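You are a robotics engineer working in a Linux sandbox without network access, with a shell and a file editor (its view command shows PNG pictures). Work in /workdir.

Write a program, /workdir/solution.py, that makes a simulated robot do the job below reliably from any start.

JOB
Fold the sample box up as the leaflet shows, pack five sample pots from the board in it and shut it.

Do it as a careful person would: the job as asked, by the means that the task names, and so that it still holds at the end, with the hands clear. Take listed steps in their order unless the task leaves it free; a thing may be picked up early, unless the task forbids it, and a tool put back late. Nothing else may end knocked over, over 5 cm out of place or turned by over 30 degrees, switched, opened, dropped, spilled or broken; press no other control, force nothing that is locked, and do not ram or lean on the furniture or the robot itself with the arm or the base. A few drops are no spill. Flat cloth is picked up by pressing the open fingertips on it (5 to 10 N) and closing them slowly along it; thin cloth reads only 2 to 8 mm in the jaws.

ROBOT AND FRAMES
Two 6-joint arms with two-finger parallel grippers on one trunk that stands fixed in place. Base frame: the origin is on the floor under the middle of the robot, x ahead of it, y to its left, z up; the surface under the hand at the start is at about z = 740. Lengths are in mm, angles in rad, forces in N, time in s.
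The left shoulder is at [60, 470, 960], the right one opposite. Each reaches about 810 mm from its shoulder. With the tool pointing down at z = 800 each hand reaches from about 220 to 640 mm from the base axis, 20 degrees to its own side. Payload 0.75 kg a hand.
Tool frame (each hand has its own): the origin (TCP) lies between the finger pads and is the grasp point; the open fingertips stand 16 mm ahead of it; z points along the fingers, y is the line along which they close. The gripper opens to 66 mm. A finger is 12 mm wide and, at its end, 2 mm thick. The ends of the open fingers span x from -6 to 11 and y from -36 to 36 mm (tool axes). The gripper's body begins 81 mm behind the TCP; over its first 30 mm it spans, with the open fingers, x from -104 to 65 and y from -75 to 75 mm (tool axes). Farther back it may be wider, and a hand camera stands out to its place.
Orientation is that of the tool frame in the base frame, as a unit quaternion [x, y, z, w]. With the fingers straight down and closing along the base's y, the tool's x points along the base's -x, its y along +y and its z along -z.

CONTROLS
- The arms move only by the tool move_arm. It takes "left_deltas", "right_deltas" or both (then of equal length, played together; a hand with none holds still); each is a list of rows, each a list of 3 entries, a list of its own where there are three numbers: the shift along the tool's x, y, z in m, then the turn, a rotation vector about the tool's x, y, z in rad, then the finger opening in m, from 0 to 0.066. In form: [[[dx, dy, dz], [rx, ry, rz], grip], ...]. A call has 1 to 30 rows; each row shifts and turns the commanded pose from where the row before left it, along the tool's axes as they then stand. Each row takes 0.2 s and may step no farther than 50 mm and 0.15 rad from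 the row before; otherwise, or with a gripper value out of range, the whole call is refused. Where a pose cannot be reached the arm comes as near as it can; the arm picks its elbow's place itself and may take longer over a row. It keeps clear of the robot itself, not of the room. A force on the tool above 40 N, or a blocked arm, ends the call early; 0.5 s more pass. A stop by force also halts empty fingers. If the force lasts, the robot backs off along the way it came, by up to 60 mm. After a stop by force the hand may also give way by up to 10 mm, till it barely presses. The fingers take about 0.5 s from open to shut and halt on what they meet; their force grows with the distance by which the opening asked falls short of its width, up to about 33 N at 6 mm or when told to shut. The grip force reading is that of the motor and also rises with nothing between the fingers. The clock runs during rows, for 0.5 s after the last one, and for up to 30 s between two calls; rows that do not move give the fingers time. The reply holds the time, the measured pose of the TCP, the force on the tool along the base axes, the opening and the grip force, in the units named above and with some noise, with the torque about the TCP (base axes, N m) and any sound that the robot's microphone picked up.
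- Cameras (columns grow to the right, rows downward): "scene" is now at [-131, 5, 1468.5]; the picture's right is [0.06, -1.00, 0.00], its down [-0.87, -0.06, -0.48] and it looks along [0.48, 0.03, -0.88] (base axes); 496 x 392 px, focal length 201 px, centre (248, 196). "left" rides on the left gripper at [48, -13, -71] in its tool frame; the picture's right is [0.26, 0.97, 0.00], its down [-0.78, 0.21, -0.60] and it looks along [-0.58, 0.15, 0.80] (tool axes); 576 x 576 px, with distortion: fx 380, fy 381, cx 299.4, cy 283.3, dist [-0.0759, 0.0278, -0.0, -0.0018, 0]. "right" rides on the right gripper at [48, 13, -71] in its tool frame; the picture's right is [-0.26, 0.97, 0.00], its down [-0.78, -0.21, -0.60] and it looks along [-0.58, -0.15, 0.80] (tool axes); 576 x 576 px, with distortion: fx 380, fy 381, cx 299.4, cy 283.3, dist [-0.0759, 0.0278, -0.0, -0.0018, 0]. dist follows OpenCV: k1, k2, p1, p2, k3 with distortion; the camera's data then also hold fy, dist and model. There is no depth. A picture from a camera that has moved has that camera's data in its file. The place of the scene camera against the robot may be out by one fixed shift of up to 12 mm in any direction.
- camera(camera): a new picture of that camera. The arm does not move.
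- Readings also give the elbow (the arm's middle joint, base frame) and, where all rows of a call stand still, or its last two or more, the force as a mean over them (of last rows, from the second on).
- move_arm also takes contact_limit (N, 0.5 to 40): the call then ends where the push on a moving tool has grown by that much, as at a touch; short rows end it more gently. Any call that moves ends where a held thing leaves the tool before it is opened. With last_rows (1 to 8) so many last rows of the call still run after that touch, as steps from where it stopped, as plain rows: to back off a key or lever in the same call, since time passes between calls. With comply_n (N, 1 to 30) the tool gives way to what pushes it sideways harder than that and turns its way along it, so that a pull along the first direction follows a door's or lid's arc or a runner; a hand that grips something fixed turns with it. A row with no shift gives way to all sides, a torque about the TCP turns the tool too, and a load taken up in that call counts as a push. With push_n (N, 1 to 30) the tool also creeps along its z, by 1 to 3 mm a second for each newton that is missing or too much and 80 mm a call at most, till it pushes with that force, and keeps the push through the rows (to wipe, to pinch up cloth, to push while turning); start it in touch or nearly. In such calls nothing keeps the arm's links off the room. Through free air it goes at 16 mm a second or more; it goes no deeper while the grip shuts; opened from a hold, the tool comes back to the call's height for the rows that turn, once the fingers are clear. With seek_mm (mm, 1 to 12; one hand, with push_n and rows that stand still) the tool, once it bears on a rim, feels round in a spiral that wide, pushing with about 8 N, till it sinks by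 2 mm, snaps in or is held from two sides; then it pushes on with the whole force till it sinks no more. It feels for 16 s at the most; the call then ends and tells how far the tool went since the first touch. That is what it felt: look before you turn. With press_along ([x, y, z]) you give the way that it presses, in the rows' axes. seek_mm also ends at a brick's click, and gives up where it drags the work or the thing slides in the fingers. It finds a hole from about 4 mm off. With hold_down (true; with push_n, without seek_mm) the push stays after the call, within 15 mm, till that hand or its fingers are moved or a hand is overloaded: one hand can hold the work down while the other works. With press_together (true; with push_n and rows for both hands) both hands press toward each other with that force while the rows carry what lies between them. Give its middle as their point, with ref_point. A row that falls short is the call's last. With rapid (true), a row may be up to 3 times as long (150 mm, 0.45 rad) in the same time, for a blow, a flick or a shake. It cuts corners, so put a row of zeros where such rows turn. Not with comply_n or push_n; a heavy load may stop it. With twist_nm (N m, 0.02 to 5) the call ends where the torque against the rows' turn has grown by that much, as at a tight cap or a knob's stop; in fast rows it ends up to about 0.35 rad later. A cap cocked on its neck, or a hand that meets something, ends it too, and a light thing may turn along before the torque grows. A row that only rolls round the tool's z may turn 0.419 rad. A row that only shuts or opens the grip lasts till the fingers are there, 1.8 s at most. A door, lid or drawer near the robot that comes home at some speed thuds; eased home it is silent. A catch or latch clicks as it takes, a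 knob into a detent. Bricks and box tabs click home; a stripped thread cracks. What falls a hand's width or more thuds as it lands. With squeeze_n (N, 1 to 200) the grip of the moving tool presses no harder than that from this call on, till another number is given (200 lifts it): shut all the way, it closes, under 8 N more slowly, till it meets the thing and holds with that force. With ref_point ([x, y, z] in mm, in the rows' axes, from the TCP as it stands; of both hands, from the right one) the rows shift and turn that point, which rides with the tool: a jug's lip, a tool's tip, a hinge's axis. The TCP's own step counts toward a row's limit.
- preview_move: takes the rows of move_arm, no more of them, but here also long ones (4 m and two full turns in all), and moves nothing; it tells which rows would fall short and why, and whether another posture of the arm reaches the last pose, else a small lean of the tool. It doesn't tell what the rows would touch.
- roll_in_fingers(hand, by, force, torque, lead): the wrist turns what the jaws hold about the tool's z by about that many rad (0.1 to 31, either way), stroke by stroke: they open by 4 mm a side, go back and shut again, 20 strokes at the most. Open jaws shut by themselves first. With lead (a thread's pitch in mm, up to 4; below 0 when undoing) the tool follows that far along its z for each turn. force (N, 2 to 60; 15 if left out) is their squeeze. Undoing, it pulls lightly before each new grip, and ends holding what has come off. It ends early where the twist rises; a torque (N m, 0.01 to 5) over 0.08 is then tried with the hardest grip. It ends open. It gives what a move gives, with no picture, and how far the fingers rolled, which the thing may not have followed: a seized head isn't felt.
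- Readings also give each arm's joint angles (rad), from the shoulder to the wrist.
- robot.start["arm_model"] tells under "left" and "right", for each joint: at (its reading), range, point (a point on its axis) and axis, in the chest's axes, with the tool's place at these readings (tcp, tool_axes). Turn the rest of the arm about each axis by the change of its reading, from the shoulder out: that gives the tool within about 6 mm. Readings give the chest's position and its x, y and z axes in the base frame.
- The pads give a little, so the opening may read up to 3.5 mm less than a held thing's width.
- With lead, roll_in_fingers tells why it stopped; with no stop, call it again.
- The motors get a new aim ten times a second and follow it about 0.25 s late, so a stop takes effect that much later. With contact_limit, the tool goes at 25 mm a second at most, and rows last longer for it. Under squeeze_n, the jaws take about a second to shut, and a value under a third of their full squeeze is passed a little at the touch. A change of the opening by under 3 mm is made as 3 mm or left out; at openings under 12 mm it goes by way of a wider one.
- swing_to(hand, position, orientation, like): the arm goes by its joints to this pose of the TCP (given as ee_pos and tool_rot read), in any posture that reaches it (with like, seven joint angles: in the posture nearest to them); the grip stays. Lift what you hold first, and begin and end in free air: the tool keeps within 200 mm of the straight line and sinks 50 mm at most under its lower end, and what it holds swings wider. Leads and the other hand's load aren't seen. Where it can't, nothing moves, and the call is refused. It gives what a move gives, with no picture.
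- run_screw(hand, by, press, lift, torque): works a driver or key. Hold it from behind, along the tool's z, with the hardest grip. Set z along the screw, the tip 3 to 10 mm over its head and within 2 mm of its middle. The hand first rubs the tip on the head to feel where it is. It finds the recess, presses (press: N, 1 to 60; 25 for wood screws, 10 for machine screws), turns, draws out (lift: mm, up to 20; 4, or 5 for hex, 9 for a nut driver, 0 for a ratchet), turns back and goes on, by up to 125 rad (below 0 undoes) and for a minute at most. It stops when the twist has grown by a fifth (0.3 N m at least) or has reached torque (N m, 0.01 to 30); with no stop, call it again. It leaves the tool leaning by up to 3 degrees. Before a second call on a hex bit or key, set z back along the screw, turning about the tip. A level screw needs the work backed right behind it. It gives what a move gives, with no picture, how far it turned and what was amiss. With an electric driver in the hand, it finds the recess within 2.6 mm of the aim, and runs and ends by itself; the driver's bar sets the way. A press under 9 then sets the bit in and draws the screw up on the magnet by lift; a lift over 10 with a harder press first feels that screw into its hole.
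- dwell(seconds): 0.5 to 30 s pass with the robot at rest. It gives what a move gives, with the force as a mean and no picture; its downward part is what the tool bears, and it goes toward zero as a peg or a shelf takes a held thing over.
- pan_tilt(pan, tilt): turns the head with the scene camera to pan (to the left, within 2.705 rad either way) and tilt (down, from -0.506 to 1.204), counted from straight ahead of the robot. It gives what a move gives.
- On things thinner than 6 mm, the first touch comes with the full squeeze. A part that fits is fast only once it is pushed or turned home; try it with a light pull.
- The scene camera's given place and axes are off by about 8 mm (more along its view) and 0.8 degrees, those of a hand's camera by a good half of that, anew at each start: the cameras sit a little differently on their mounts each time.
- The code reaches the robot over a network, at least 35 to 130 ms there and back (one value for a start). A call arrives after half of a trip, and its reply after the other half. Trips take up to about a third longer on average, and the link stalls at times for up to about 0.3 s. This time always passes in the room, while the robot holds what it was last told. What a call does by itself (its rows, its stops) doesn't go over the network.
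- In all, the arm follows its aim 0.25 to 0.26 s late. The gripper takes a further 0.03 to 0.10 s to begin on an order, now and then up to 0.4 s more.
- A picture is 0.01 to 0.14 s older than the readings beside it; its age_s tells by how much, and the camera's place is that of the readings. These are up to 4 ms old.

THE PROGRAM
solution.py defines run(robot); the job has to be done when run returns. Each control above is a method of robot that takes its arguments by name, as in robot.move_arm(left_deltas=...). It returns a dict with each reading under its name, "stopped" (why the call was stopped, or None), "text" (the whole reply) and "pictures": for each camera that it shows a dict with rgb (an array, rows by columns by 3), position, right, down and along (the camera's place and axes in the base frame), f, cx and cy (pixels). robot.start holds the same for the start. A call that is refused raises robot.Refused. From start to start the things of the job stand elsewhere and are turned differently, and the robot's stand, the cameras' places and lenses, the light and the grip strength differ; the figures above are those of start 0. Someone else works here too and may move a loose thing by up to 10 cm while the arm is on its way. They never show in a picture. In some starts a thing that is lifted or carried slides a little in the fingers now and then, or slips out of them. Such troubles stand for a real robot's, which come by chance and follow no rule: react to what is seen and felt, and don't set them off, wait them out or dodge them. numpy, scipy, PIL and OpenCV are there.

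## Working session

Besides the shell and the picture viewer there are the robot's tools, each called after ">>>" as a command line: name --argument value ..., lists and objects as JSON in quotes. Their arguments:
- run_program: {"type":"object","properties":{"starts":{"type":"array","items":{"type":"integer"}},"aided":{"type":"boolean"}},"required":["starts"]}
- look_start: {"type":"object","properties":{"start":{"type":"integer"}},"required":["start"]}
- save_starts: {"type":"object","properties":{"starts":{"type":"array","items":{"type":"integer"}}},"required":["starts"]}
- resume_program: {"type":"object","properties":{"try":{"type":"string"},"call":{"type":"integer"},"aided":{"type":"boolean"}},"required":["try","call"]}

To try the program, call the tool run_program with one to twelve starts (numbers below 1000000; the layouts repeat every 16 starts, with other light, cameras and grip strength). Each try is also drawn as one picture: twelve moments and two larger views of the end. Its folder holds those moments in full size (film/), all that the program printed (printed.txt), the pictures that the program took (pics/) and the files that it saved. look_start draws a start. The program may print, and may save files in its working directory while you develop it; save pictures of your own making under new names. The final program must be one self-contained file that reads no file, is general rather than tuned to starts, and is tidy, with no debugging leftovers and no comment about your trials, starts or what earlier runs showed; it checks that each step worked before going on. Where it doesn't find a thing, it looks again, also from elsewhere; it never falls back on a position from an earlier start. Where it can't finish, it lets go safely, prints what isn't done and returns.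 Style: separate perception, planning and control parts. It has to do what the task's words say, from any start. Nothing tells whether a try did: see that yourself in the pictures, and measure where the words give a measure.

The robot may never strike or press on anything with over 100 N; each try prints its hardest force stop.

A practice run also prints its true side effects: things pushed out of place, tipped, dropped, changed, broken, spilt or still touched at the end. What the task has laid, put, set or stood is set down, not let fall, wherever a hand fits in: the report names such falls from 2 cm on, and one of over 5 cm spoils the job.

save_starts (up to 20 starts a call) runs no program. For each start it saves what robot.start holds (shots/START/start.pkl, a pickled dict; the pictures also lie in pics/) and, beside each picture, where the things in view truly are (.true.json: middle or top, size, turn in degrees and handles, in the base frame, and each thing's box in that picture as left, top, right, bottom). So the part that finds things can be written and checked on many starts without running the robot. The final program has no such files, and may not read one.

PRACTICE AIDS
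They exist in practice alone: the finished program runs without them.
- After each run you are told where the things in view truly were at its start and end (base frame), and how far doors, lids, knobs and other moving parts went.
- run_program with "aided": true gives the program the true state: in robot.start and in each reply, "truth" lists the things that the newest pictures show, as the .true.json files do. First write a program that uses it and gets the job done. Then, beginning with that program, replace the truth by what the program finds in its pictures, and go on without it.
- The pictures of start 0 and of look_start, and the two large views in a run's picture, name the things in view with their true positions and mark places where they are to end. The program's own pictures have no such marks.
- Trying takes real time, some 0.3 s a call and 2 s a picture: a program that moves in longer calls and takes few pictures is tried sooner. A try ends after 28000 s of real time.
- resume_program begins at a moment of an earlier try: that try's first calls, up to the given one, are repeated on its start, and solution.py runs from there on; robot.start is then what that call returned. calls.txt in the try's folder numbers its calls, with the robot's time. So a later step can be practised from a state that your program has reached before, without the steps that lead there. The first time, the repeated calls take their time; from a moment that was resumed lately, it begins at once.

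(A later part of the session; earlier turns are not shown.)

```bash
cd /workdir; cat src/a_base.py
```

```text
"""Fold a roll-end sample box, pack five pots in it and shut it.

Parts: geometry, models (arms, hands, box), perception, planning, control, and the job itself.
Lengths are in mm. Joint angles are in rad, all other angles in degrees. The box frame has its origin on the table
under the middle of the base panel, Y toward the lid and X to the right as seen from the front wall.
"""
import contextlib
import functools
import itertools
import re
from dataclasses import dataclass, field, replace

import cv2
import numpy as np
from scipy.ndimage import distance_transform_edt, map_coordinates
from scipy.sparse import coo_matrix
from scipy.sparse.csgraph import dijkstra
from scipy.spatial.distance import cdist
from scipy.spatial.transform import Rotation, Slerp


class Trouble(Exception):
    """A step cannot go on as it was planned."""


# ======================================================================================================================
# Geometry
# ======================================================================================================================

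X, Y, Z = np.eye(3)


def sind(angle):
    return np.sin(np.radians(angle))


def cosd(angle):
    return np.cos(np.radians(angle))


def unit(v):
    v = np.asarray(v, float)
    return v / np.maximum(np.linalg.norm(v, axis=-1, keepdims=True), 1e-12)


def spin(axis, angle):
    """Rotation matrices about coordinate axis 0, 1 or 2 for any array of angles in rad."""
    angle = np.asarray(angle, float)
    i, j = (axis + 1) % 3, (axis + 2) % 3
    rot = np.zeros(angle.shape + (3, 3))
    rot[..., axis, axis] = 1
    rot[..., i, i] = rot[..., j, j] = np.cos(angle)
    rot[..., j, i] = np.sin(angle)
    rot[..., i, j] = -rot[..., j, i]
    return rot


def turn(axis, degrees):
    return spin(axis, np.radians(degrees))


def from_rotvec(v):
    return cv2.Rodrigues(np.asarray(v, float))[0]


def to_rotvec(rot):
    return Rotation.from_matrix(rot).as_rotvec()


def rotate(rot, v):
    return (rot @ np.asarray(v, float)[..., None])[..., 0]


def wrap(degrees):
    return (degrees + 180.0) % 360.0 - 180.0


def vectors(x, y, z):
    return np.stack(np.broadcast_arrays(x, y, z), axis=-1).astype(float)


def ramp(start, end, step):
    """Even values after start, up to and with end, at most step apart."""
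    start, end = np.asarray(start, float), np.asarray(end, float)
    count = max(1, int(np.ceil(np.linalg.norm(end - start) / step)))
    return np.linspace(start, end, count + 1)[1:]


def polyline(points, step):
    points = np.asarray(points, float)
    return np.concatenate([points[:1]] + [ramp(a, b, step) for a, b in zip(points, points[1:])])


@dataclass
class Frame:
    origin: np.ndarray
    rot: np.ndarray

    @staticmethod
    def flat(x, y, yaw, z=0.0):
        return Frame(np.array([x, y, z], float), turn(2, yaw))

    @staticmethod
    def of_step(step):
        """The frame that is shifted by the first three numbers and turned by the last three."""
        return Frame(np.array(step[:3], float), from_rotvec(np.radians(step[3:])))

    def __matmul__(self, inner):
        return Frame(self.out(inner.origin), self.rot @ inner.rot)

    def inverse(self):
        return Frame(self.into(np.zeros(3)), self.rot.T)

    def out(self, points):
        return np.asarray(points, float) @ self.rot.T + self.origin

    def into(self, points):
        return (np.asarray(points, float) - self.origin) @ self.rot


@dataclass
class Solid:
    """A block whose upright edges may be rounded off, up to a cylinder."""
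    frame: Frame
    half: tuple
    rounding: float = 0.0

    def distance(self, points):
        beyond = np.abs(self.frame.into(points)) - self.half
        flat = beyond[..., :2] + self.rounding
        side = np.hypot(*np.moveaxis(np.maximum(flat, 0), -1, 0)) + np.minimum(flat.max(-1), 0) - self.rounding
        top = beyond[..., 2]
        return np.hypot(np.maximum(side, 0), np.maximum(top, 0)) + np.minimum(np.maximum(side, top), 0)

    def hides(self, eye, points, margin=0.0):
        start = self.frame.into(eye)
        ray = self.frame.into(points) - start + 1e-9
        half = np.add(self.half, margin)
        one, other = (-half - start) / ray, (half - start) / ray
        return np.maximum(np.minimum(one, other).max(-1), 0) < np.minimum(np.maximum(one, other).min(-1), 1)


# ======================================================================================================================
# Models: arms and hands
# ======================================================================================================================

HANDS = ('left', 'right')
OTHER = {'left': 'right', 'right': 'left'}
TABLE_Z = 740.0
SHOULDER = {'left': np.array([60.0, 470.0, 960.0]), 'right': np.array([60.0, -470.0, 960.0])}
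UPPER_ARM, FOREARM, WRIST_TO_TCP = np.array([59.5, 0.0, 300.0]), 300.0, 199.8
JOINT_RANGE = np.array([[-3.054, 3.054], [-1.815, 1.2217], [0.3, 3.107], [-3.054, 3.054], [0.25, 2.199], [-3.054, 3.054]])
JOINT_STIFFNESS = np.array([75.0, 262.0, 330.0, 70.0, 145.0, 18.0])
FULL_GAP, TIP_AHEAD, PADS = 66.0, 16.0, np.array([4.0, 0.0, 8.0])
TABLE = Solid(Frame.flat(510, 200, 0, TABLE_Z), (290, 500, 100))
PLINTH = Solid(Frame.flat(-67, 0, 0, 805), (250, 700, 33))
COLUMN = Solid(Frame.flat(0, 0, 0, 400), (85, 85, 400), 85)


class Arm:
    """Where the links of one arm are, for an array of joint angles."""

    def __init__(self, hand, q):
        q = np.asarray(q, float)
        waist = spin(2, q[..., 0])
        upper = waist @ spin(1, q[..., 1])
        fore = upper @ spin(1, q[..., 2])
        rolled = fore @ spin(2, q[..., 3])
        self.rot = rolled @ spin(1, q[..., 4]) @ spin(2, q[..., 5])
        self.shoulder = np.broadcast_to(SHOULDER[hand], q.shape[:-1] + (3,))
        self.elbow = self.shoulder + upper @ UPPER_ARM
        self.wrist = self.elbow + fore[..., 2] * FOREARM
        self.tcp = self.wrist + self.rot[..., 2] * WRIST_TO_TCP
        self.axes = np.stack([waist[..., 2], waist[..., 1], waist[..., 1], fore[..., 2], rolled[..., 1],
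                              self.rot[..., 2]], axis=-2)
        self.pivots = np.stack([self.shoulder] * 2 + [self.elbow] + [self.wrist] * 3, axis=-2)

    def torques(self, point, force):
        """Joint torques in N m that go with a force at a point of the hand."""
        levers = np.cross(self.axes, point[..., None, :] - self.pivots)
        return (levers * np.asarray(force, float)[..., None, :]).sum(-1) / 1000

    def weight_torques(self):
        fore = self.wrist - self.elbow
        masses = [(0.8, self.shoulder + 0.75 * (self.elbow - self.shoulder), 1), (0.35, self.elbow + 0.35 * fore, 2),
                  (0.42, self.elbow + 0.83 * fore, 3), (0.12, self.wrist + 46 * self.rot[..., 2], 4),
                  (0.75, self.wrist + self.rot @ np.array([-10.0, 0.0, 110.0]), 5)]
        return sum(self.torques(place, -9.81 * mass * Z) * (np.arange(6) <= last) for mass, place, last in masses)

    def balls(self, gap):
        """Centres of the balls that cover fingers, hand and forearm, in the order of BALL_RADII."""
        hand = hand_balls(gap) @ np.swapaxes(self.rot, -1, -2) + self.tcp[..., None, :]
        fore = self.wrist[..., None, :] + FOREARM_BALLS[:, None] * (self.elbow - self.wrist)[..., None, :]
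        return np.concatenate([hand, fore], axis=-2)


def solve_arm(hand, tcp, rot):
    """Joint angles for tool poses, elbow up and wrist bent down. Beyond its length the arm is stretched out."""
    x, y, z = np.moveaxis(tcp - rot[..., 2] * WRIST_TO_TCP - SHOULDER[hand], -1, 0)
    upper, offset = np.linalg.norm(UPPER_ARM), np.arctan2(UPPER_ARM[0], UPPER_ARM[2])
    cosine = np.clip((x * x + y * y + z * z - upper ** 2 - FOREARM ** 2) / (2 * upper * FOREARM), -1, 1)
    bend = np.arccos(cosine)
    waist = np.arctan2(y, x)
    shoulder = np.arctan2(np.hypot(x, y), z) - np.arctan2(FOREARM * np.sin(bend), upper + FOREARM * cosine) - offset
    wrist = np.swapaxes(spin(2, waist) @ spin(1, shoulder + bend + offset), -1, -2) @ rot
    return np.stack([waist, shoulder, bend + offset, np.arctan2(wrist[..., 1, 2], wrist[..., 0, 2]),
                     np.arccos(np.clip(wrist[..., 2, 2], -1, 1)), np.arctan2(wrist[..., 2, 1], -wrist[..., 2, 0])], -1)


def cover_hand():
    """Balls (x, y, z, radius) in the tool frame, for shut fingers, and the finger that each one rides on."""
    finger = [(x, y, z, r) for xs, y, z, r in [((1, 7), 1.7, 13, 2.6), ((-1, 9), 4, 4, 4), ((-3, 10), 6, -6, 6),
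                                               ((-5, 12), 9, -18, 8), ((-10, 3, 16), 13, -33, 10),
                                               ((-16, 2, 19), 16, -48, 12), ((-10, 10), 17, -64, 12)] for x in xs]
    body = [(x, y, -85, 13) for x in (-9, 9) for y in (-64, -43, -21, 0, 21, 43, 64)]
    body += [(x, y, z, 20) for x in (-19, -2) for y in (-13, 13) for z in (-110, -135)]
    body += [(x, y, z, 17) for x, z in ((-97, -113), (-76, -121), (-50, -118)) for y in (-9, 9)]
    body += [(x, y, -84, 14) for x in (32, 52) for y in (-13, 13)]
    body += [(-3, 0, z, 40) for z in (-165, -195)]
    balls = [(x, side * y, z, r) for side in (-1, 1) for x, y, z, r in finger] + body
    return np.array(balls, float), np.repeat([-1.0, 1.0, 0.0], [len(finger), len(finger), len(body)])


HAND_BALLS, BALL_SIDES = cover_hand()
FOREARM_BALLS = np.linspace(0.15, 0.9, 6)
BALL_RADII = np.r_[HAND_BALLS[:, 3], np.full(len(FOREARM_BALLS), 36.0)]
ON_FINGER = np.r_[BALL_SIDES != 0, np.zeros(len(FOREARM_BALLS), bool)]


def hand_balls(gap):
    return HAND_BALLS[:, :3] + np.multiply.outer(np.asarray(gap, float) / 2, BALL_SIDES)[..., None] * Y


def hand_rot(heading=0.0, tilt=0.0, lean=0.0, flip=1):
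    """Fingers down, closing along the heading; the wrist tilts toward the heading and leans to the left of it.

    The finger at flip * y of the tool is the one that lies ahead."""
    upright = np.array([[0.0, flip, 0.0], [flip, 0.0, 0.0], [0.0, 0.0, -1.0]])
    return turn(2, heading) @ turn(1, tilt) @ turn(0, -np.asarray(lean, float)) @ upright


def fingertip(rot, side=0, gap=0.0):
    """In the tool frame, the lowest point of one finger's end (side +-1) or the point between the two (side 0)."""
    return vectors(4 - 5 * np.clip(10 * rot[..., 2, 0], -1, 1), np.multiply(side, gap) / 2, TIP_AHEAD)


@dataclass
class Stroke:
    """Poses of a hand in a row, with the finger gap, the opening to ask for, and the force to exert at the tip."""
    tcp: np.ndarray
    rot: np.ndarray
    tip: np.ndarray
    gap: np.ndarray
    grip: np.ndarray
    force: np.ndarray

    @staticmethod
    def of_tip(points, rot, gap=0.0, side=0, grip=None, force=(0, 0, 0)):
        points, rot = np.atleast_2d(np.asarray(points, float)), np.asarray(rot, float).reshape(-1, 3, 3)
        count = max(len(points), len(rot), np.size(gap), np.size(grip), len(np.atleast_2d(force)))
        rot, gap = np.broadcast_to(rot, (count, 3, 3)), np.broadcast_to(np.asarray(gap, float), count)
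        points = np.broadcast_to(points, (count, 3))
        grip = np.clip(np.broadcast_to(gap if grip is None else grip, count), 0, FULL_GAP)
        return Stroke(points - rotate(rot, fingertip(rot, side, gap)), rot, points, gap, grip,
                      np.broadcast_to(np.asarray(force, float), (count, 3)))

    @staticmethod
    def of_pads(points, rot, gap=0.0):
        """Poses with the middle of the finger pads at these points."""
        return Stroke.of_tip(points + rotate(rot, fingertip(rot) - PADS), rot, gap)

    def __len__(self):
        return len(self.tcp)

    def __add__(self, other):
        return Stroke(*(np.concatenate(pair) for pair in zip(vars(self).values(), vars(other).values())))

    def __getitem__(self, rows):
        rows = [rows] if np.isscalar(rows) else rows
        return Stroke(*(part[rows] for part in vars(self).values()))

    def placed(self, frame):
        return Stroke(frame.out(self.tcp), frame.rot @ self.rot, frame.out(self.tip), self.gap, self.grip,
                      self.force @ frame.rot.T)

    def shifted(self, by):
        return replace(self, tcp=self.tcp + by, tip=self.tip + by)

    def turned(self, rot):
        """The same way of the tip, with the hand turned about it."""
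        return replace(self, tcp=self.tip + (self.tcp - self.tip) @ rot.T, rot=rot @ self.rot)

    def onward(self, by, step):
        """A straight move on from the last pose."""
        shifts = ramp(np.zeros(3), by, step)
        return self[[-1] * len(shifts)].shifted(shifts)

    def pushing(self, force):
        return replace(self, force=np.broadcast_to(np.asarray(force, float), self.force.shape))

    def widened(self, by):
        """The same way of one fingertip, with the other finger so much farther from it."""
        across = self.rot[..., 1]
        side = np.sign(((self.tip - self.tcp) * across).sum(-1, keepdims=True))
        return replace(self, tcp=self.tcp - side * across * by / 2, gap=self.gap + by, grip=np.clip(self.grip + by, 0, FULL_GAP))

    def opened(self, gap):
        return replace(self, gap=np.full(len(self), float(gap)), grip=np.full(len(self), float(gap)))


# ======================================================================================================================
# Models: the box and the things around it
# ======================================================================================================================

CARD = 3.0
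POT_RADIUS, POT_HEIGHT, POT_LID, POT_COUNT = 21.0, 25.0, 9.0, 5
BOARD_HALF = (80.0, 120.0, 4.5)
LEAFLET_SHEET = np.array([(-210, -96.5, 0), (210, -96.5, 0), (210, 40, 265), (-210, 40, 265)])
TAB_SPAN, TAB_LENGTH, SLOT_SPAN, SLOT_ROW = (39, 72), 2.8, (38, 74), (-69.5, -65.5)


@dataclass
class Panel:
    """A panel of the flat blank: its outline, the middle of its crease, and the heading from it to its parent."""
    parent: str
    crease: tuple
    heading: float
    outline: list

    def __post_init__(self):
        self.outline = np.array(self.outline, float)
        self.frame = Frame.flat(*self.crease, self.heading)
        self.length = -self.frame.into(vectors(*self.outline.T, 0))[:, 0].min()

    def mirrored(self):
        return Panel(self.parent.replace('right', 'left'), (-self.crease[0], self.crease[1]), 180 - self.heading,
                     self.outline[::-1] * (-1, 1))

    def folded(self, angle):
        """The move that takes the flat panel to this angle against its parent."""
        hinge = self.frame.origin + Z * CARD / 2
        rot = self.frame.rot @ turn(1, angle) @ self.frame.rot.T
        return Frame(hinge - rot @ hinge, rot)


def cut_blank():
    def both(half):
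        return half + [(-x, y) for x, y in half[::-1]]

    panels = {
        'base': Panel('', (0, 0), 0, both([(101.5, -74), (101.5, 74)])),
        'right side': Panel('base', (101.5, 0), 180, [(101.5, -70.7), (150.8, -70.7), (150.8, 70.8), (101.5, 70.8)]),
        'right front ear': Panel('right side', (126, -70.7), 90,
                                 [(104.2, -70.7), (104.2, -129.8), (139, -129.8), (148.7, -110), (148.7, -70.7)]),
        'right back ear': Panel('right side', (126, 70.8), -90,
                                [(103.5, 70.8), (148.5, 70.8), (148.5, 108.5), (138.5, 128.6), (103.5, 128.6)]),
        'front wall': Panel('base', (0, -74), 90, both([(102.4, -123.4), (102.4, -74)])),
        'wall top': Panel('front wall', (0, -123.4), 90, both([(98.3, -130.1), (98.5, -123.4)])),
        'inner wall': Panel('wall top', (0, -130.1), 90, both([(96.7, -175.6), (98.3, -130.1)])),
        'back wall': Panel('base', (0, 74), -90, both([(101.3, 74), (101.3, 123.2)])),
        'lid': Panel('back wall', (0, 123.2), -90, both([(96.8, 123.2), (96.8, 261.2)])),
        'right lid wing': Panel('lid', (96.8, 207), 180, [(96.8, 129), (106.5, 133), (115.8, 140.7), (125.7, 153.5),
                                                          (136.4, 174.6), (136.4, 239), (96.8, 253.8)]),
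        'lid flap': Panel('lid', (0, 261.5), -90, both([(90.8, 261.5), (79.3, 300)])),
    }
    panels.update({name.replace('right', 'left'): p.mirrored() for name, p in panels.items() if 'right' in name})
    return panels


PANELS = cut_blank()


def lineage(name):
    """A panel and those that it hangs on."""
    return [name] + lineage(PANELS[name].parent) if name else []


@dataclass
class Box:
    x: float
    y: float
    yaw: float
    angles: dict = field(default_factory=lambda: dict.fromkeys(list(PANELS)[1:], 0.0))

    @property
    def frame(self):
        return on_table(self.place)

    @property
    def place(self):
        return np.array([self.x, self.y, self.yaw])

    def at(self, place):
        return Box(*map(float, place), dict(self.angles))

    def bent(self, angles):
        return Box(self.x, self.y, self.yaw, {**self.angles, **angles})

    def panel_frames(self):
        """For each panel, the frame that takes its points in the flat blank to where they now are."""
        frames = {'base': self.frame}
        for name, angle in self.angles.items():
            frames[name] = frames[PANELS[name].parent] @ PANELS[name].folded(angle)
        return frames

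    def solids(self):
        result = {}
        for name, frame in self.panel_frames().items():
            low, high = PANELS[name].outline.min(0), PANELS[name].outline.max(0)
            result[name] = Solid(frame @ Frame.flat(*(low + high) / 2, 0, CARD / 2), (*(high - low) / 2, CARD / 2))
        return result

    def raised_solids(self):
        return {name: solid for name, solid in self.solids().items() if solid.frame.origin[2] > TABLE_Z + 1.5 * CARD}

    def rim(self, step, hung_on=('base',)):
        """Points along the outlines of these panels and of all that hang on them."""
        rims = [frame.out(polyline(vectors(*np.r_[PANELS[name].outline, PANELS[name].outline[:1]].T, CARD / 2), step)[1:])
                for name, frame in self.panel_frames().items() if set(lineage(name)) & set(hung_on)]
        return np.concatenate([np.empty((0, 3)), *rims])


def apart(box, other):
    """How far the corners of two bases lie from each other, at the most."""
    corners = vectors(*PANELS['base'].outline.T, 0)
    return np.linalg.norm(box.frame.out(corners) - other.frame.out(corners), axis=1).max()


def on_table(place):
    return Frame.flat(*place, TABLE_Z)


def board_solid(place):
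    return Solid(on_table(place) @ Frame.flat(0, 0, 0, BOARD_HALF[2]), BOARD_HALF)


def leaflet_solids(place):
    """The leaning sheet and the plate that it stands on."""
    if place is None:
        return []
    (half, foot, _), (_, top, height) = LEAFLET_SHEET[1:3]
    sheet = Frame(np.array([0, (foot + top) / 2, height / 2]), turn(0, np.degrees(np.arctan2(height, top - foot))))
    return [Solid(on_table(place) @ sheet, (half, np.hypot(height, top - foot) / 2, 2)),
            Solid(on_table(place) @ Frame.flat(0, 0, 0, 10), (half, -foot, 10))]


def pot_solid(foot, margin=0.0):
    radius, half = POT_RADIUS + margin, POT_HEIGHT / 2
    return Solid(Frame.flat(foot[0], foot[1], 0, foot[2] + half), (radius, radius, half + margin), radius)


@dataclass
class World:
    """All that is known of the table: places of box, board and leaflet, feet of loose pots, spots of packed ones."""
    box: Box
    board: np.ndarray
    leaflet: np.ndarray
    pots: list
    packed: list = field(default_factory=list)

    def things(self):
        return [board_solid(self.board), *leaflet_solids(self.leaflet), *map(pot_solid, self.pots)]

    def fixtures(self):
        return [PLINTH, COLUMN, *self.things()]

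    def screens(self):
        """The things that may hide a part of the box."""
        return self.things() + self.contents()

    def contents(self):
        return [pot_solid(self.box.frame.out([x, y, CARD])) for x, y in self.packed]

    def foot(self, x, y):
        """The point on which a pot would stand here: in the box, on the board or on the table."""
        point = np.array([x, y, TABLE_Z])
        return point + Z * (CARD if self.in_box(point) else 2 * BOARD_HALF[2] * (board_solid(self.board).distance(point + Z) < 0))

    def in_box(self, point):
        return bool((np.abs(self.box.frame.into(point)[:2]) < PANELS['base'].outline.max(0)).all())

    def may_stand(self, x, y):
        """Whether a pot outside the box can be here."""
        point = self.foot(x, y) + POT_HEIGHT * Z
        return not self.in_box(point) and all(solid.distance(point) > 0 for solid in [PLINTH, *leaflet_solids(self.leaflet)])

    def without(self, pot):
        return replace(self, pots=[other for other in self.pots if np.linalg.norm(other - pot) > POT_RADIUS])

    def bent(self, angles):
        return replace(self, box=self.box.bent(angles))

    def at(self, place):
        return replace(self, box=self.box.at(place))
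```

```bash
cd /workdir; sed -n 1,430p src/c_plan.py
```

```text
# ======================================================================================================================
# Planning: room for the arms
# ======================================================================================================================

WRIST_REACH, BODY_MARGIN, HAND_MARGIN, FINGER_MARGIN, AMPLE = 597.0, 8.0, 14.0, 2.0, 20.0


def joint_room(hand, joints):
    """For each posture, how far it is from the ends of the arm's range, in mm at the hand."""
    ends = np.minimum(joints - JOINT_RANGE[:, 0], JOINT_RANGE[:, 1] - joints).min(-1)
    upper = np.linalg.norm(UPPER_ARM)
    bend = joints[..., 2] - np.arctan2(UPPER_ARM[0], UPPER_ARM[2])
    stretch = np.sqrt(upper ** 2 + FOREARM ** 2 + 2 * upper * FOREARM * np.cos(bend))
    return np.minimum(200 * (ends - 0.09), WRIST_REACH - stretch)


def ball_room(balls, world, touching=(), leading=()):
    """For each posture, the mm that hand and forearm have to spare, but for panels that the fingers touch or lead along."""
    clear = np.where(ON_FINGER, np.inf, balls[..., 2] - TABLE_Z - CARD)
    for solid in world.fixtures():
        clear = np.minimum(clear, solid.distance(balls))
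    near = np.full_like(clear, np.inf)
    for name, solid in [*world.box.raised_solids().items(), *enumerate(world.contents())]:
        if name not in leading:
            near = np.minimum(near, np.where(ON_FINGER & (name in touching), np.inf, solid.distance(balls)))
    clear, near = clear - BALL_RADII, near - BALL_RADII
    return np.where(ON_FINGER, 3 * (np.minimum(clear, near) - FINGER_MARGIN),
                    np.minimum(clear - BODY_MARGIN, 3 * (near - 2 * FINGER_MARGIN))).min(-1)


def room_between(balls, others):
    """For each posture of one arm, the mm to spare from all the postures of the other."""
    gaps = cdist(balls.reshape(-1, 3), others.reshape(-1, 3)) - np.tile(BALL_RADII, others[..., 0, 0].size)
    return (gaps.min(-1).reshape(balls.shape[:-1]) - BALL_RADII).min(-1) - HAND_MARGIN


def park_joints(hand):
    waist = 40.0 if hand == 'left' else 0.0
    return solve_arm(hand, SHOULDER[hand] + vectors(200 * cosd(waist), 200 * sind(waist), 80), hand_rot(waist + 90))


def plan_travel(hand, start, goal, gap, world, others, laden=False):
    """Joint angles along a free way between two postures, lifting the arm as far as needed."""
    def spare(joints):
        arm = Arm(hand, joints)
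        balls = arm.balls(gap)
        rooms = [ball_room(balls, world), room_between(balls, others)]
        if laden:
            solids = [TABLE, *world.fixtures(), *world.box.solids().values()]
            rooms += [solid.distance(arm.tcp + arm.rot @ PADS) - 1.5 * POT_RADIUS for solid in solids]
        return np.min(rooms, axis=0)

    def lifted(joints, by):
        return joints - by * np.eye(6)[1]

    needed, park = min(6.0, spare(np.array([start, goal])).min() - 1), park_joints(hand)
    lifts = sorted(itertools.product((0, 0.12, 0.25, 0.4, 0.6), repeat=2), key=sum)
    routes = [[lifted(start, a), lifted(goal, b)] for a, b in lifts]
    routes += [[lifted(start, a), np.r_[start[0], park[1:3], start[3:]], np.r_[goal[0], park[1:3], goal[3:]], lifted(goal, b)]
               for a, b in lifts]
    for route in routes:
        if spare(polyline([start, *route, goal], 0.06)).min() >= needed:
            return polyline([start, *route, goal], 0.17)[1:]
    raise Trouble(f'there is no free way for the {hand} arm')


def leaning(hand, points, lean, roll):
    """Fingers down, the wrist leaning toward the arm's shoulder."""
    x, y, _ = np.moveaxis(SHOULDER[hand] - points, -1, 0)
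    return hand_rot(np.degrees(np.arctan2(y, x)), lean) @ turn(2, roll)


def plan_view(hand, seat, points, distance, world, others, near, taken=()):
    """A posture in which the hand's camera sees most of these points, from another side than in the views already taken."""
    target = points.mean(0)
    lean, roll, factor = grid(np.arange(-30, 46, 7.5), np.arange(-180, 180, 15.0), [0.8, 1.0, 1.25]).T
    rots = leaning(hand, target, lean, roll)
    along = rots @ seat.rot[:, 2]
    tcps = target - along * (distance * factor)[:, None] - rots @ seat.origin
    joints = solve_arm(hand, tcps, rots)
    rays = unit((points - tcps[:, None]) @ rots - seat.origin)
    fingers = hand_balls(FULL_GAP)[BALL_SIDES != 0] - seat.origin
    hidden = ((fingers ** 2).sum(-1) - (rays @ fingers.T) ** 2 < (HAND_BALLS[BALL_SIDES != 0, 3] + 3) ** 2).any(-1)
    seen = ~hidden & (np.abs(rays @ seat.rot[:, :2]).max(-1) < 0.7 * rays @ seat.rot[:, 2])
    merit = (80 * seen.mean(-1) - 60 * np.hypot(along[:, 0], along[:, 1]) ** 2 - 50 * np.abs(factor - 1)
             - 4 * np.abs(joints - near).max(-1))
    for view in taken:
        merit += 25 * np.minimum(np.linalg.norm(rots[:, :, 0] - view.carrier().rot[:, 0], axis=-1), 1.4)
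    reachable = np.flatnonzero(joint_room(hand, joints) > 5)
    balls = Arm(hand, joints[reachable]).balls(FULL_GAP)
    free = reachable[(ball_room(balls, world) > 12) & (room_between(balls, others) > 10)
                     & (balls[..., 2].min(-1) > TABLE_Z + 70)]
    return joints[free[np.argmax(merit[free])]] if len(free) else None


# ======================================================================================================================
# Planning: the strokes of each step, in the frame of the box
# ======================================================================================================================

@dataclass(eq=False)
class Way:
    """One way to do a step: named strokes, the panels that the fingers touch, and the panel angles passed through."""
    strokes: dict
    touching: tuple = ()
    stages: tuple = ({},)
    held_on: tuple = ()
    cost: float = 0.0
    frame: Frame = field(default_factory=lambda: Frame.flat(0, 0, 0))
    leading: tuple = ()
    partners: tuple = ()

    def __post_init__(self):
        self.outline = sum((s[np.unique(np.linspace(0, len(s) - 1, 4).astype(int))] for s in self.strokes.values()),
                           next(iter(self.strokes.values()))[0]).placed(self.frame)


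@dataclass
class Plan:
    """A way and the hand that takes it; for the other hand, a pose that holds the box down or a plan of its own."""
    way: Way
    hand: str
    merit: float
    hold: Stroke = None
    partner: 'Plan' = None


def on_flap(radius, angle, inward=0.0):
    """In the frame of a crease, a point of its flap."""
    return vectors(-radius * cosd(angle) + inward * sind(angle), 0, CARD / 2 + radius * sind(angle) + inward * cosd(angle))


def level_tilt(gap, clear=0.0):
    """The tilt at which one finger stands on the card and the other is so far off the table."""
    return -np.degrees(np.arcsin((CARD - clear) / gap))


def seating(flip, lean, beyond=6.0):
    """One finger comes down on the table beyond a flap's edge, and the hand rocks onto the other, behind the crease."""
    outer = vectors(BEHIND - FULL_GAP, 0, 0)
    rots = hand_rot(0, level_tilt(FULL_GAP) + np.array([-SEAT_ROCK, 0, SEAT_ROCK, SEAT_ROCK]), lean, flip)
    above = np.r_[vectors(-beyond, 0, [75, 45, 22, 12, 7]), ramp([-beyond, 0, 7], 7 * Z, 4)]
    return {'descend': Stroke.of_tip(outer + above, rots[0], FULL_GAP, -flip),
            'outer seat': Stroke.of_tip(outer, rots[0], FULL_GAP, -flip),
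            'inner seat': Stroke.of_tip(vectors(BEHIND, 0, CARD), rots[1:], FULL_GAP, flip, force=-SEAT_PUSH * Z)}


def pumping(length, flip, lean, lifts):
    """The outer finger takes the flap by its edge, and the hand rocks on the inner one to lift it.

    The flap keeps a part of each lift, so that the next one, from the next of these angles, takes it higher."""
    strokes = {}
    for number, start in enumerate(lifts):
        anchors = vectors((4 if number else BEHIND) - np.interp(RISES, [4, 22], [0, 2]), 0, CARD)
        to_edge = on_flap(length, start + RISES, -CARD / 2) - anchors
        slopes, width = np.degrees(np.arctan2(to_edge[:, 2], -to_edge[:, 0])), np.linalg.norm(to_edge, axis=1)
        tilts = slopes - slopes[0] + level_tilt(width[0], TIP_CLEAR + start / 15)
        gaps = width * cosd(slopes - tilts)
        closing = np.r_[FULL_GAP, ramp(FULL_GAP, gaps[0], 5), [gaps[0]] * 3]
        opening = np.minimum(gaps[-1] + 3 + 5 * np.arange(9), FULL_GAP)
        strokes[f'pinch {number}'] = Stroke.of_tip(
            anchors[0], hand_rot(0, level_tilt(closing, TIP_CLEAR + (start + closing - gaps[0]) / 15), lean, flip), closing, flip,
            np.where(closing > gaps[0], closing, gaps[0] - OVERCLOSE), (3, 0, -15.5))
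        rock = Stroke.of_tip(anchors, hand_rot(0, tilts, lean, flip), gaps, flip, gaps[0] - OVERCLOSE / 2, (3, 0, -19))
        ease = Stroke.of_tip(anchors[-1], hand_rot(0, np.linspace(tilts[-1], 2, 9), lean, flip), opening, flip)
        strokes.update({f'rock {number}': rock, f'ease {number}': (rock[[-1, -1]] + ease).pushing(LIGHT_PUSH)})
    return strokes


def firming(hand, crease):
    """The force to add through a rock: an arm that lifts an edge toward itself tends to lose its footing."""
    away = np.clip(0.15 + 3 * unit(crease.into(SHOULDER[hand]))[0], 0, 1)
    return away * vectors(5, 0, np.interp(RISES, [22, 36], [-6, 0])) @ crease.rot.T


def forking(length, flip, lean):
    """From the end of the prising, one finger goes under the lifted flap, the other comes down on it, and they shut."""
    tilt, gap, depth = -30.0, 34.0, 20.0
    upward, across = vectors(sind(tilt), 0, cosd(tilt)), vectors(cosd(tilt), 0, -sind(tilt))
    beside = on_flap(length, 19, -CARD / 2) - 3 * across
    under = beside - upward * (beside[2] - 3) / upward[2]
    share, rot = np.linspace(0, 1, 9)[1:], hand_rot(0, tilt, lean, flip)
    fork = Stroke.of_tip(np.linspace(vectors(4 - FULL_GAP, 0, 9), under, 9)[1:],
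                         hand_rot(0, 4 + (tilt - 4) * share, lean, flip), FULL_GAP + (gap - FULL_GAP) * share ** 2, -flip)
    inner = on_flap(length - depth, np.array([28, 28, 39, 50, 60, 60, 60]), CARD / 2)
    meet = Stroke.of_tip(np.linspace(under + across * gap, inner[0], 6)[1:-1], rot, np.linspace(gap, 14, 6)[1:-1], flip)
    shut = Stroke.of_tip(inner, rot, [14, 14, 10, 6, CARD, CARD, CARD], flip, [14, 14, 10, 6, 0, 0, 0])
    return {'fork': fork, 'shut': meet + shut}, length - depth


def swinging(radius, start, end, flip, lean, gap=0.0):
    angles = ramp(start, end, 6)
    return Stroke.of_tip(on_flap(radius, angles), hand_rot(0, angles - 90, lean, flip), gap)


def creasing(start, behind, points, overclose, flip, lean):
    """With a standing flap between the fingers, one goes down behind it and the other presses it over by these points."""
    anchor, push = vectors(behind, 0, CARD), -18 * Z
    over = Stroke.of_tip(anchor + 10 * Z, hand_rot(0, 3, lean, flip), FULL_GAP, flip)
    to_flap = np.r_[vectors([-64], 0, [3]), points - anchor]
    gaps = np.linalg.norm(to_flap, axis=1)
    crease = Stroke.of_tip(anchor, hand_rot(0, np.degrees(np.arctan2(to_flap[:, 2], -to_flap[:, 0])), lean, flip), gaps, flip,
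                           gaps - overclose, push)
    part = Stroke.of_tip(np.linspace(start, anchor + 10 * Z, 7)[1:], hand_rot(0, np.linspace(-15, 3, 7)[1:], lean, flip),
                         np.minimum(np.linspace(0, 80, 7)[1:], FULL_GAP), flip)
    return {'part': part, 'anchor': over.shifted(-10 * Z), 'crease': crease,
            'leave': replace(crease, grip=gaps + 4)[np.r_[-1, len(gaps) - 1:0:-2]].pushing(LIGHT_PUSH) + over + over.onward(70 * Z, 20)}


SEAT_ROCK, SEAT_PUSH, SEAT_LEVER, TIP_CLEAR, BEHIND = 2.2, 12.0, 56.0, 0.4, 7.0
PUMP, OVERCLOSE, SWING, EAR_PEAK, LIGHT_PUSH = 43.0, 11.0, 128.0, 147.0, -10 * Z
FLAP_PEAKS = {'left side': 158.0, 'right side': 158.0, 'left lid wing': 172.0,
              'right lid wing': 172.0, 'lid flap': 116.0}
FLAP_LIFTS, RISES = (0, 17), np.r_[np.linspace(0, 2.1, 5), 3, 4.5, ramp(4.5, PUMP, 3.5)]
LEANS = (0, -12, 12, -24, 24)


def rest_angle(peak):
    """Where a crease springs back to."""
    return 0.65 * (peak - 11)


@functools.cache
def flap_ways(name):
    """Ways to fold a flap while its parent lies flat."""
    panel, peak, ways = PANELS[name], FLAP_PEAKS[name], []
    angles, swing = ramp(70, peak, 8), min(peak, SWING)
    points = np.r_[vectors([-14], 0, [17]), on_flap(np.linspace(24, 30, len(angles)), angles, -CARD / 2)]
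    for along, flip, lean in itertools.product((0, -22, 22), (1, -1), LEANS):
        fork, radius = forking(panel.length, flip, lean)
        strokes = {**seating(flip, lean), **pumping(panel.length, flip, lean, FLAP_LIFTS), **fork,
                   'fold': swinging(radius, 60, swing, flip, lean), 'return': swinging(radius, swing, rest_angle(swing), flip, lean)}
        if peak > swing:
            strokes.update(creasing(on_flap(radius, rest_angle(swing)), 46, points, 0, flip, lean))
        else:
            opened = strokes['return'][[-1] * 3].opened(34)
            strokes['leave'] = opened + opened.onward(-60 * opened.rot[0, :, 2], 20)
        ways.append(Way(strokes, (name,), ({name: 60}, {name: swing}), (), abs(along) / 8 + lean ** 2 / 45,
                        panel.frame @ Frame.flat(0, along, 0)))
    return tuple(ways)


@functools.cache
def ear_ways(name):
    """One finger stands inside the ear, and the other comes round it from outside and takes the ear along.

    The first sweep keeps the finger flat on the ear, so that it cannot push the side wall over and jam the ear."""
    ear, side = PANELS[name], PANELS[PANELS[name].parent]
    outward, onward = -side.frame.rot[:, 0], -ear.frame.rot[:, 0]
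    corner, push = vectors(side.crease[0], ear.crease[1], CARD), -16 * Z

    def beside_ear(radius, angle, clear):
        radius, angle, clear = (np.reshape(value, (-1, 1)) for value in (radius, angle, clear))
        return (corner + radius * (cosd(angle) * onward - sind(angle) * outward)
                + clear * (sind(angle) * onward + cosd(angle) * outward))

    def sweeping(radius, start, end, least, flip):
        angles = np.r_[[start] * 3, ramp(start, end, 7)]
        anchor = beside_ear(radius, end, -CARD / 2)[0]
        outer = beside_ear(np.maximum(radius * cosd(end - angles), least), angles, np.r_[28, 20, 13, np.linspace(7, 0, len(angles) - 3)])
        x, y, _ = (anchor - outer).T
        gaps = np.minimum(np.hypot(x, y), FULL_GAP)
        return Stroke.of_tip(anchor, hand_rot(np.degrees(np.arctan2(y, x)), np.interp(gaps, [5, 40], [0, 4]), 0, flip), gaps, flip)

    ways = []
    for flip in (1, -1):
        sweeps = [sweeping(*sweep, flip) for sweep in EAR_SWEEPS]
        strokes = {'descend': sweeps[0][[0] * 3].shifted(vectors(0, 0, [75, 45, 15]))}
        for number, (sweep, onward_sweep) in enumerate(zip(sweeps, sweeps[1:] + [None])):
            back = sweep[[-1, -1, -2, -3, -4, -5, -6, -8, -10, 1, 0, 0]].pushing(LIGHT_PUSH)
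            if onward_sweep:
                above = Stroke.of_tip(np.linspace(sweep.tip[0], onward_sweep.tip[0], 5) + 10 * Z, Slerp([0, 4], Rotation.from_matrix(
                    [sweep.rot[0], onward_sweep.rot[0]]))(range(5)).as_matrix(), FULL_GAP, flip)
            else:
                above = back.onward(70 * Z, 18).pushing(0)
            strokes.update({f'anchor {number}': sweep[0], f'return {number}': back + above,
                            f'sweep {number}': (sweep + replace(sweep[[-1] * 2], grip=np.zeros(2))).pushing(push)})
        ways.append(Way(strokes, (name, ear.parent), tuple({name: angle} for angle in (0, 60, EAR_PEAK))))
    return tuple(ways)


EAR_SWEEPS = ((47, 0, 56, 26), (40, 26, 110, 30), (50, 58, EAR_PEAK, 30))
FRONT = ('front wall', 'wall top', 'inner wall', 'left front ear', 'right front ear')
SIDES = ('left side', 'right side')
LID = ('back wall', 'lid', 'left lid wing', 'right lid wing', 'lid flap')
ROLLED, TWIST_TILT = dict.fromkeys(FRONT + SIDES, 90.0), -52.0


def raising(flip, lean):
    """The edge of the inner wall is bent up a little; the outer finger goes under it and lifts the front wall by it.

    The finger keeps to a circle that holds the three panels taut."""
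    def outer(points, tilts=-45):
        return Stroke.of_tip(points, hand_rot(0, tilts, lean, flip), FULL_GAP, -flip)

    bending = {**seating(flip, lean), **pumping(PANELS['wall top'].length + PANELS['inner wall'].length, flip, lean, FLAP_LIFTS[:1])}
    under = outer(np.linspace((-109, 0, 6), (-111, 0, 3), 8), np.linspace(-4, -45, 8)) + outer(ramp((-111, 0, 3), (-87, 0, 3), 6))
    slopes, sink = ramp(1, 86, 5), outer(on_flap(88, ramp(86, 27, 9)))
    return {**{name: stroke.shifted(-PANELS['front wall'].length * X) for name, stroke in bending.items()},
            'stand': under + outer(on_flap(np.interp(slopes, [15, 86], [87, 90]), slopes)), 'sink': sink,
            'enter': sink[[-1] * 4].shifted(np.outer([-70, -45, -20, 0], sink.rot[-1, :, 2]))}


def twisting(flip, lean):
    """The fingers hold inner wall and wall top flat between them, so that only the crease at their tips can give."""
    wall, tilt = TWIST_TILT + 90, TWIST_TILT
    hinge, rot = on_flap(PANELS['front wall'].length, wall), hand_rot(0, tilt, lean, flip)
    gaps, tilts = np.r_[ramp(44, 6, 7), 3, 3, 3], ramp(tilt, tilt + 90, 6)
    insert = Stroke.of_tip(on_flap(ramp(86, PANELS['front wall'].length, 8), wall), rot, 44)
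    twist = Stroke.of_tip(hinge, hand_rot(0, tilts, lean, flip), CARD, 0, 0)
    shares = np.linspace(0, 1, 9)[1:]
    part = Stroke.of_tip(on_flap(49 - 4 * shares, wall, -CARD / 2 - 6 * shares), hand_rot(0, tilt + 50 * (1 - shares), lean, flip),
                         np.minimum(130 * shares, FULL_GAP), -flip)
    return {'clamp': insert + Stroke.of_tip(hinge, rot, gaps, 0, gaps * (gaps > CARD)), 'twist': twist,
            'part': twist[np.flatnonzero(tilts > tilt + 46)[::-1]] + part}


def rolling(flip, lean):
    """The outer finger backs the front wall, the inner one takes the inner wall down, and both squeeze it home."""
    walls = ramp(TWIST_TILT + 85, 90, 7)
    rear = Stroke.of_tip(on_flap(45.5, walls, -CARD / 2), hand_rot(0, TWIST_TILT, lean, flip), FULL_GAP, -flip,
                         force=np.outer(walls / 90, 3 * X))

    def outside(heights, tilts, gaps, grips, inward, down):
        return Stroke.of_tip(vectors(-CARD / 2, 0, heights), hand_rot(0, tilts, lean, flip), gaps, -flip, grips,
                             vectors(inward, 0, np.negative(down)))

    gaps, tilts, heights, down = polyline([(FULL_GAP, TWIST_TILT, 47, 0), (22, -45, 47, 0), (22, -25, 46, 8), (23, -3, 45, 10),
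                                           (35, -3, 38, 5), (36, 2, 28, 5), (36, 2, 9, 3)], 4).T
    closing = np.r_[ramp(36, 10, 2), 10, 10, 10]
    opened = outside(12, [4, 2, 0], 34, 34, 0, 0)
    return {'rear': rear, 'roll': outside(heights, tilts, gaps, gaps, 3, down),
            'squeeze': outside(9, np.interp(closing, [10, 26], [-1, 2]), closing, np.minimum(closing, 2 * closing - 26), 3, 3),
            'shear': outside(9, np.r_[ramp(-2, 7, 1.5), 7, 7], 10, 0, 3, 6),
            'regrip': outside(9, [6, 3, 0, -3, -3, -3, -3, -3], [14] * 4 + [10] * 4, [14] * 4 + [0] * 4, 0, 0),
            'leave': opened + opened.onward(70 * Z, 20)}


@functools.cache
def front_ways():
    """Ways to raise the front wall and to roll it over the ears."""
    ways = []
    for along, flip, lean in itertools.product((0, -18, 18), (1, -1), LEANS[:3]):
        strokes = {**raising(flip, lean), **twisting(flip, lean), **rolling(flip, lean)}
        ways.append(Way(strokes, FRONT, ({}, {'front wall': 45}, {'front wall': 75}, ROLLED), ('rear of base',), abs(along) / 8 + abs(lean) / 3,
                        PANELS['front wall'].frame @ Frame.flat(0, along, 0), FRONT))
    return tuple(ways)


@functools.cache
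def wall_ways(name, angle=80.0):
    """Ways to take hold of a side wall that stands at about this angle, and to leave it upright."""
    ways = []
    for along, flip, lean in itertools.product((0, -30, 30), (1, -1), (0, -20, 20, -34, 34)):
        descend = Stroke.of_tip(on_flap(30, angle) + vectors(0, 0, [60, 35, 15, 0]), hand_rot(0, angle - 90, lean, flip), 40)
        upright = swinging(30, angle, 90 if angle == 90 else 97, flip, lean)
        opened = upright[[-1] * 3].opened(34)
        strokes = {'descend': descend, 'hold': descend[[-1] * 4].opened(0),
                   'leave': upright + upright[[-1] * 3] + opened + opened.onward(60 * Z, 20)}
        ways.append(Way(strokes, (name,), cost=abs(along) / 8 + abs(lean) / 3, frame=PANELS[name].frame @ Frame.flat(0, along, 0)))
    return tuple(ways)


@functools.cache
def drag_ways():
    """Ways to drag the flat blank with a fingertip."""
    ways = []
    for heading, y in itertools.product(range(0, 360, 45), (30, 60)):
        descend = Stroke.of_tip(vectors(0, y, CARD + np.array([170, 120, 70, 40, 20, 10])), hand_rot(heading))
        ways.append(Way({'descend': descend, 'hold': descend[-1].shifted(-10 * Z), 'leave': descend[:1:-1]}))
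    return tuple(ways)


def grip_ways(box):
    """Sets of ways to move the box: one for each side wall that stands, or else the ways to drag it."""
    angle = 90.0 if box.angles['front wall'] > 50 else 80.0
    return [wall_ways(name, angle) for name in SIDES if box.angles[name] > 50] or [drag_ways()]


def on_lid(wall, lid):
    """The frame that takes points of the flat lid to where they are at these angles of back wall and lid."""
    return PANELS['back wall'].folded(wall) @ PANELS['lid'].folded(lid)


@functools.cache
def back_ways(wall, lid):
    """Ways to raise the back wall from these angles by a wing of the lid, which swivels between the fingertips.

    The base tips up less readily when it is held down on its floor than on the top of the front wall."""
    ways, walls = [], np.r_[wall, ramp(wall, max(BACK_PEAK - lid, wall + 8), 4)]
    stages = [{'back wall': min(angle, 90), 'lid': lid + max(angle - 90, 0)} for angle in walls]
    for (held_on, cost), side, flip, leans in itertools.product(((('middle of base',), 0), (FRONT[:3], 14)), (1, -1), (1, -1),
                                                                ((0, 38), (20, 44), (-20, 38))):
        pivots = np.array([on_lid(*stage.values()).out([side * PANELS['lid'].outline[0, 0], 210, 30]) for stage in stages])
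        rise = Stroke.of_pads(pivots, hand_rot(180, 0, np.interp(walls + lid, [0, BACK_PEAK], leans), flip))
        sink = rise[::-1][:int((walls > walls[-1] / 2).sum())]
        opened = sink[[-1] * 3].opened(34)
        strokes = {'descend': rise[[0] * 4].opened(40).shifted(np.outer([-70, -45, -20, 0], rise.rot[0, :, 2])),
                   'hold': rise[[0] * 4], 'rise': rise[1:], 'sink': sink,
                   'leave': opened + opened.onward(-60 * opened.rot[0, :, 2], 20)}
        ways.append(Way(strokes, (), (stages[0], stages[len(stages) // 2], stages[-1]), held_on, cost + abs(leans[0]) / 10, leading=LID))
    return tuple(ways)


def lid_top(slope, along):
    """A point on the outside of the lid, so far from its hinge, while the back wall stands."""
    return vectors(0, 74 - along * cosd(slope) + CARD / 2 * sind(slope), 50.7 + along * sind(slope) + CARD / 2 * cosd(slope))


@functools.cache
def tuck_ways():
    """Ways for the hand in front: it keeps the box from sliding, then takes the lid by its edge and tucks the flap in."""
    ways = []
    for (tilt, gap, inmost), flip, lean in itertools.product(((-25, 35, 104), (-15, 40, 97)), (1, -1), (0, -15, 15, -28, 28)):
        def fork(points, tilts=tilt):
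            return Stroke.of_tip(points, hand_rot(90, tilts, lean, flip), gap, flip)

        edge = inmost + 26
        around = polyline([(0, -84, 38), (0, -102, 60), (0, -102, 150), (0, -24, 178)], 14)
        slopes = ramp(50, 25, 2.5)
        pressed = fork(lid_top(np.array([7, 5, 3.5, 2, 1, 0.5]), 128))
        strokes = {'descend': fork(polyline([(0, -92, 110), (0, -86, 38), (0, -77, 36)], 15), -38),
                   'around': fork(around, np.interp(range(len(around)), [3, 9], [-38, tilt])),
                   'take': fork(np.r_[[(0, -16, 164)], lid_top(slopes, edge - (slopes - 25) / 5)]),
                   'push': fork(lid_top(np.linspace(25, 21, 9), np.linspace(edge, inmost, 9))),
                   'tuck': fork(lid_top(ramp(21, 11, 2), inmost + np.array([0, 0, 1, 2, 3]))),
                   'slip': fork(lid_top(np.linspace(11, 9, 6), np.linspace(inmost + 6, 128, 6))),
                   'press': pressed, 'leave': pressed.onward(20 * Z, 4) + pressed.shifted(20 * Z).onward(60 * Z, 20)}
        ways.append(Way(strokes, FRONT, ({'back wall': 90, 'lid': 65},), cost=abs(lean) / 5, leading=LID))
```

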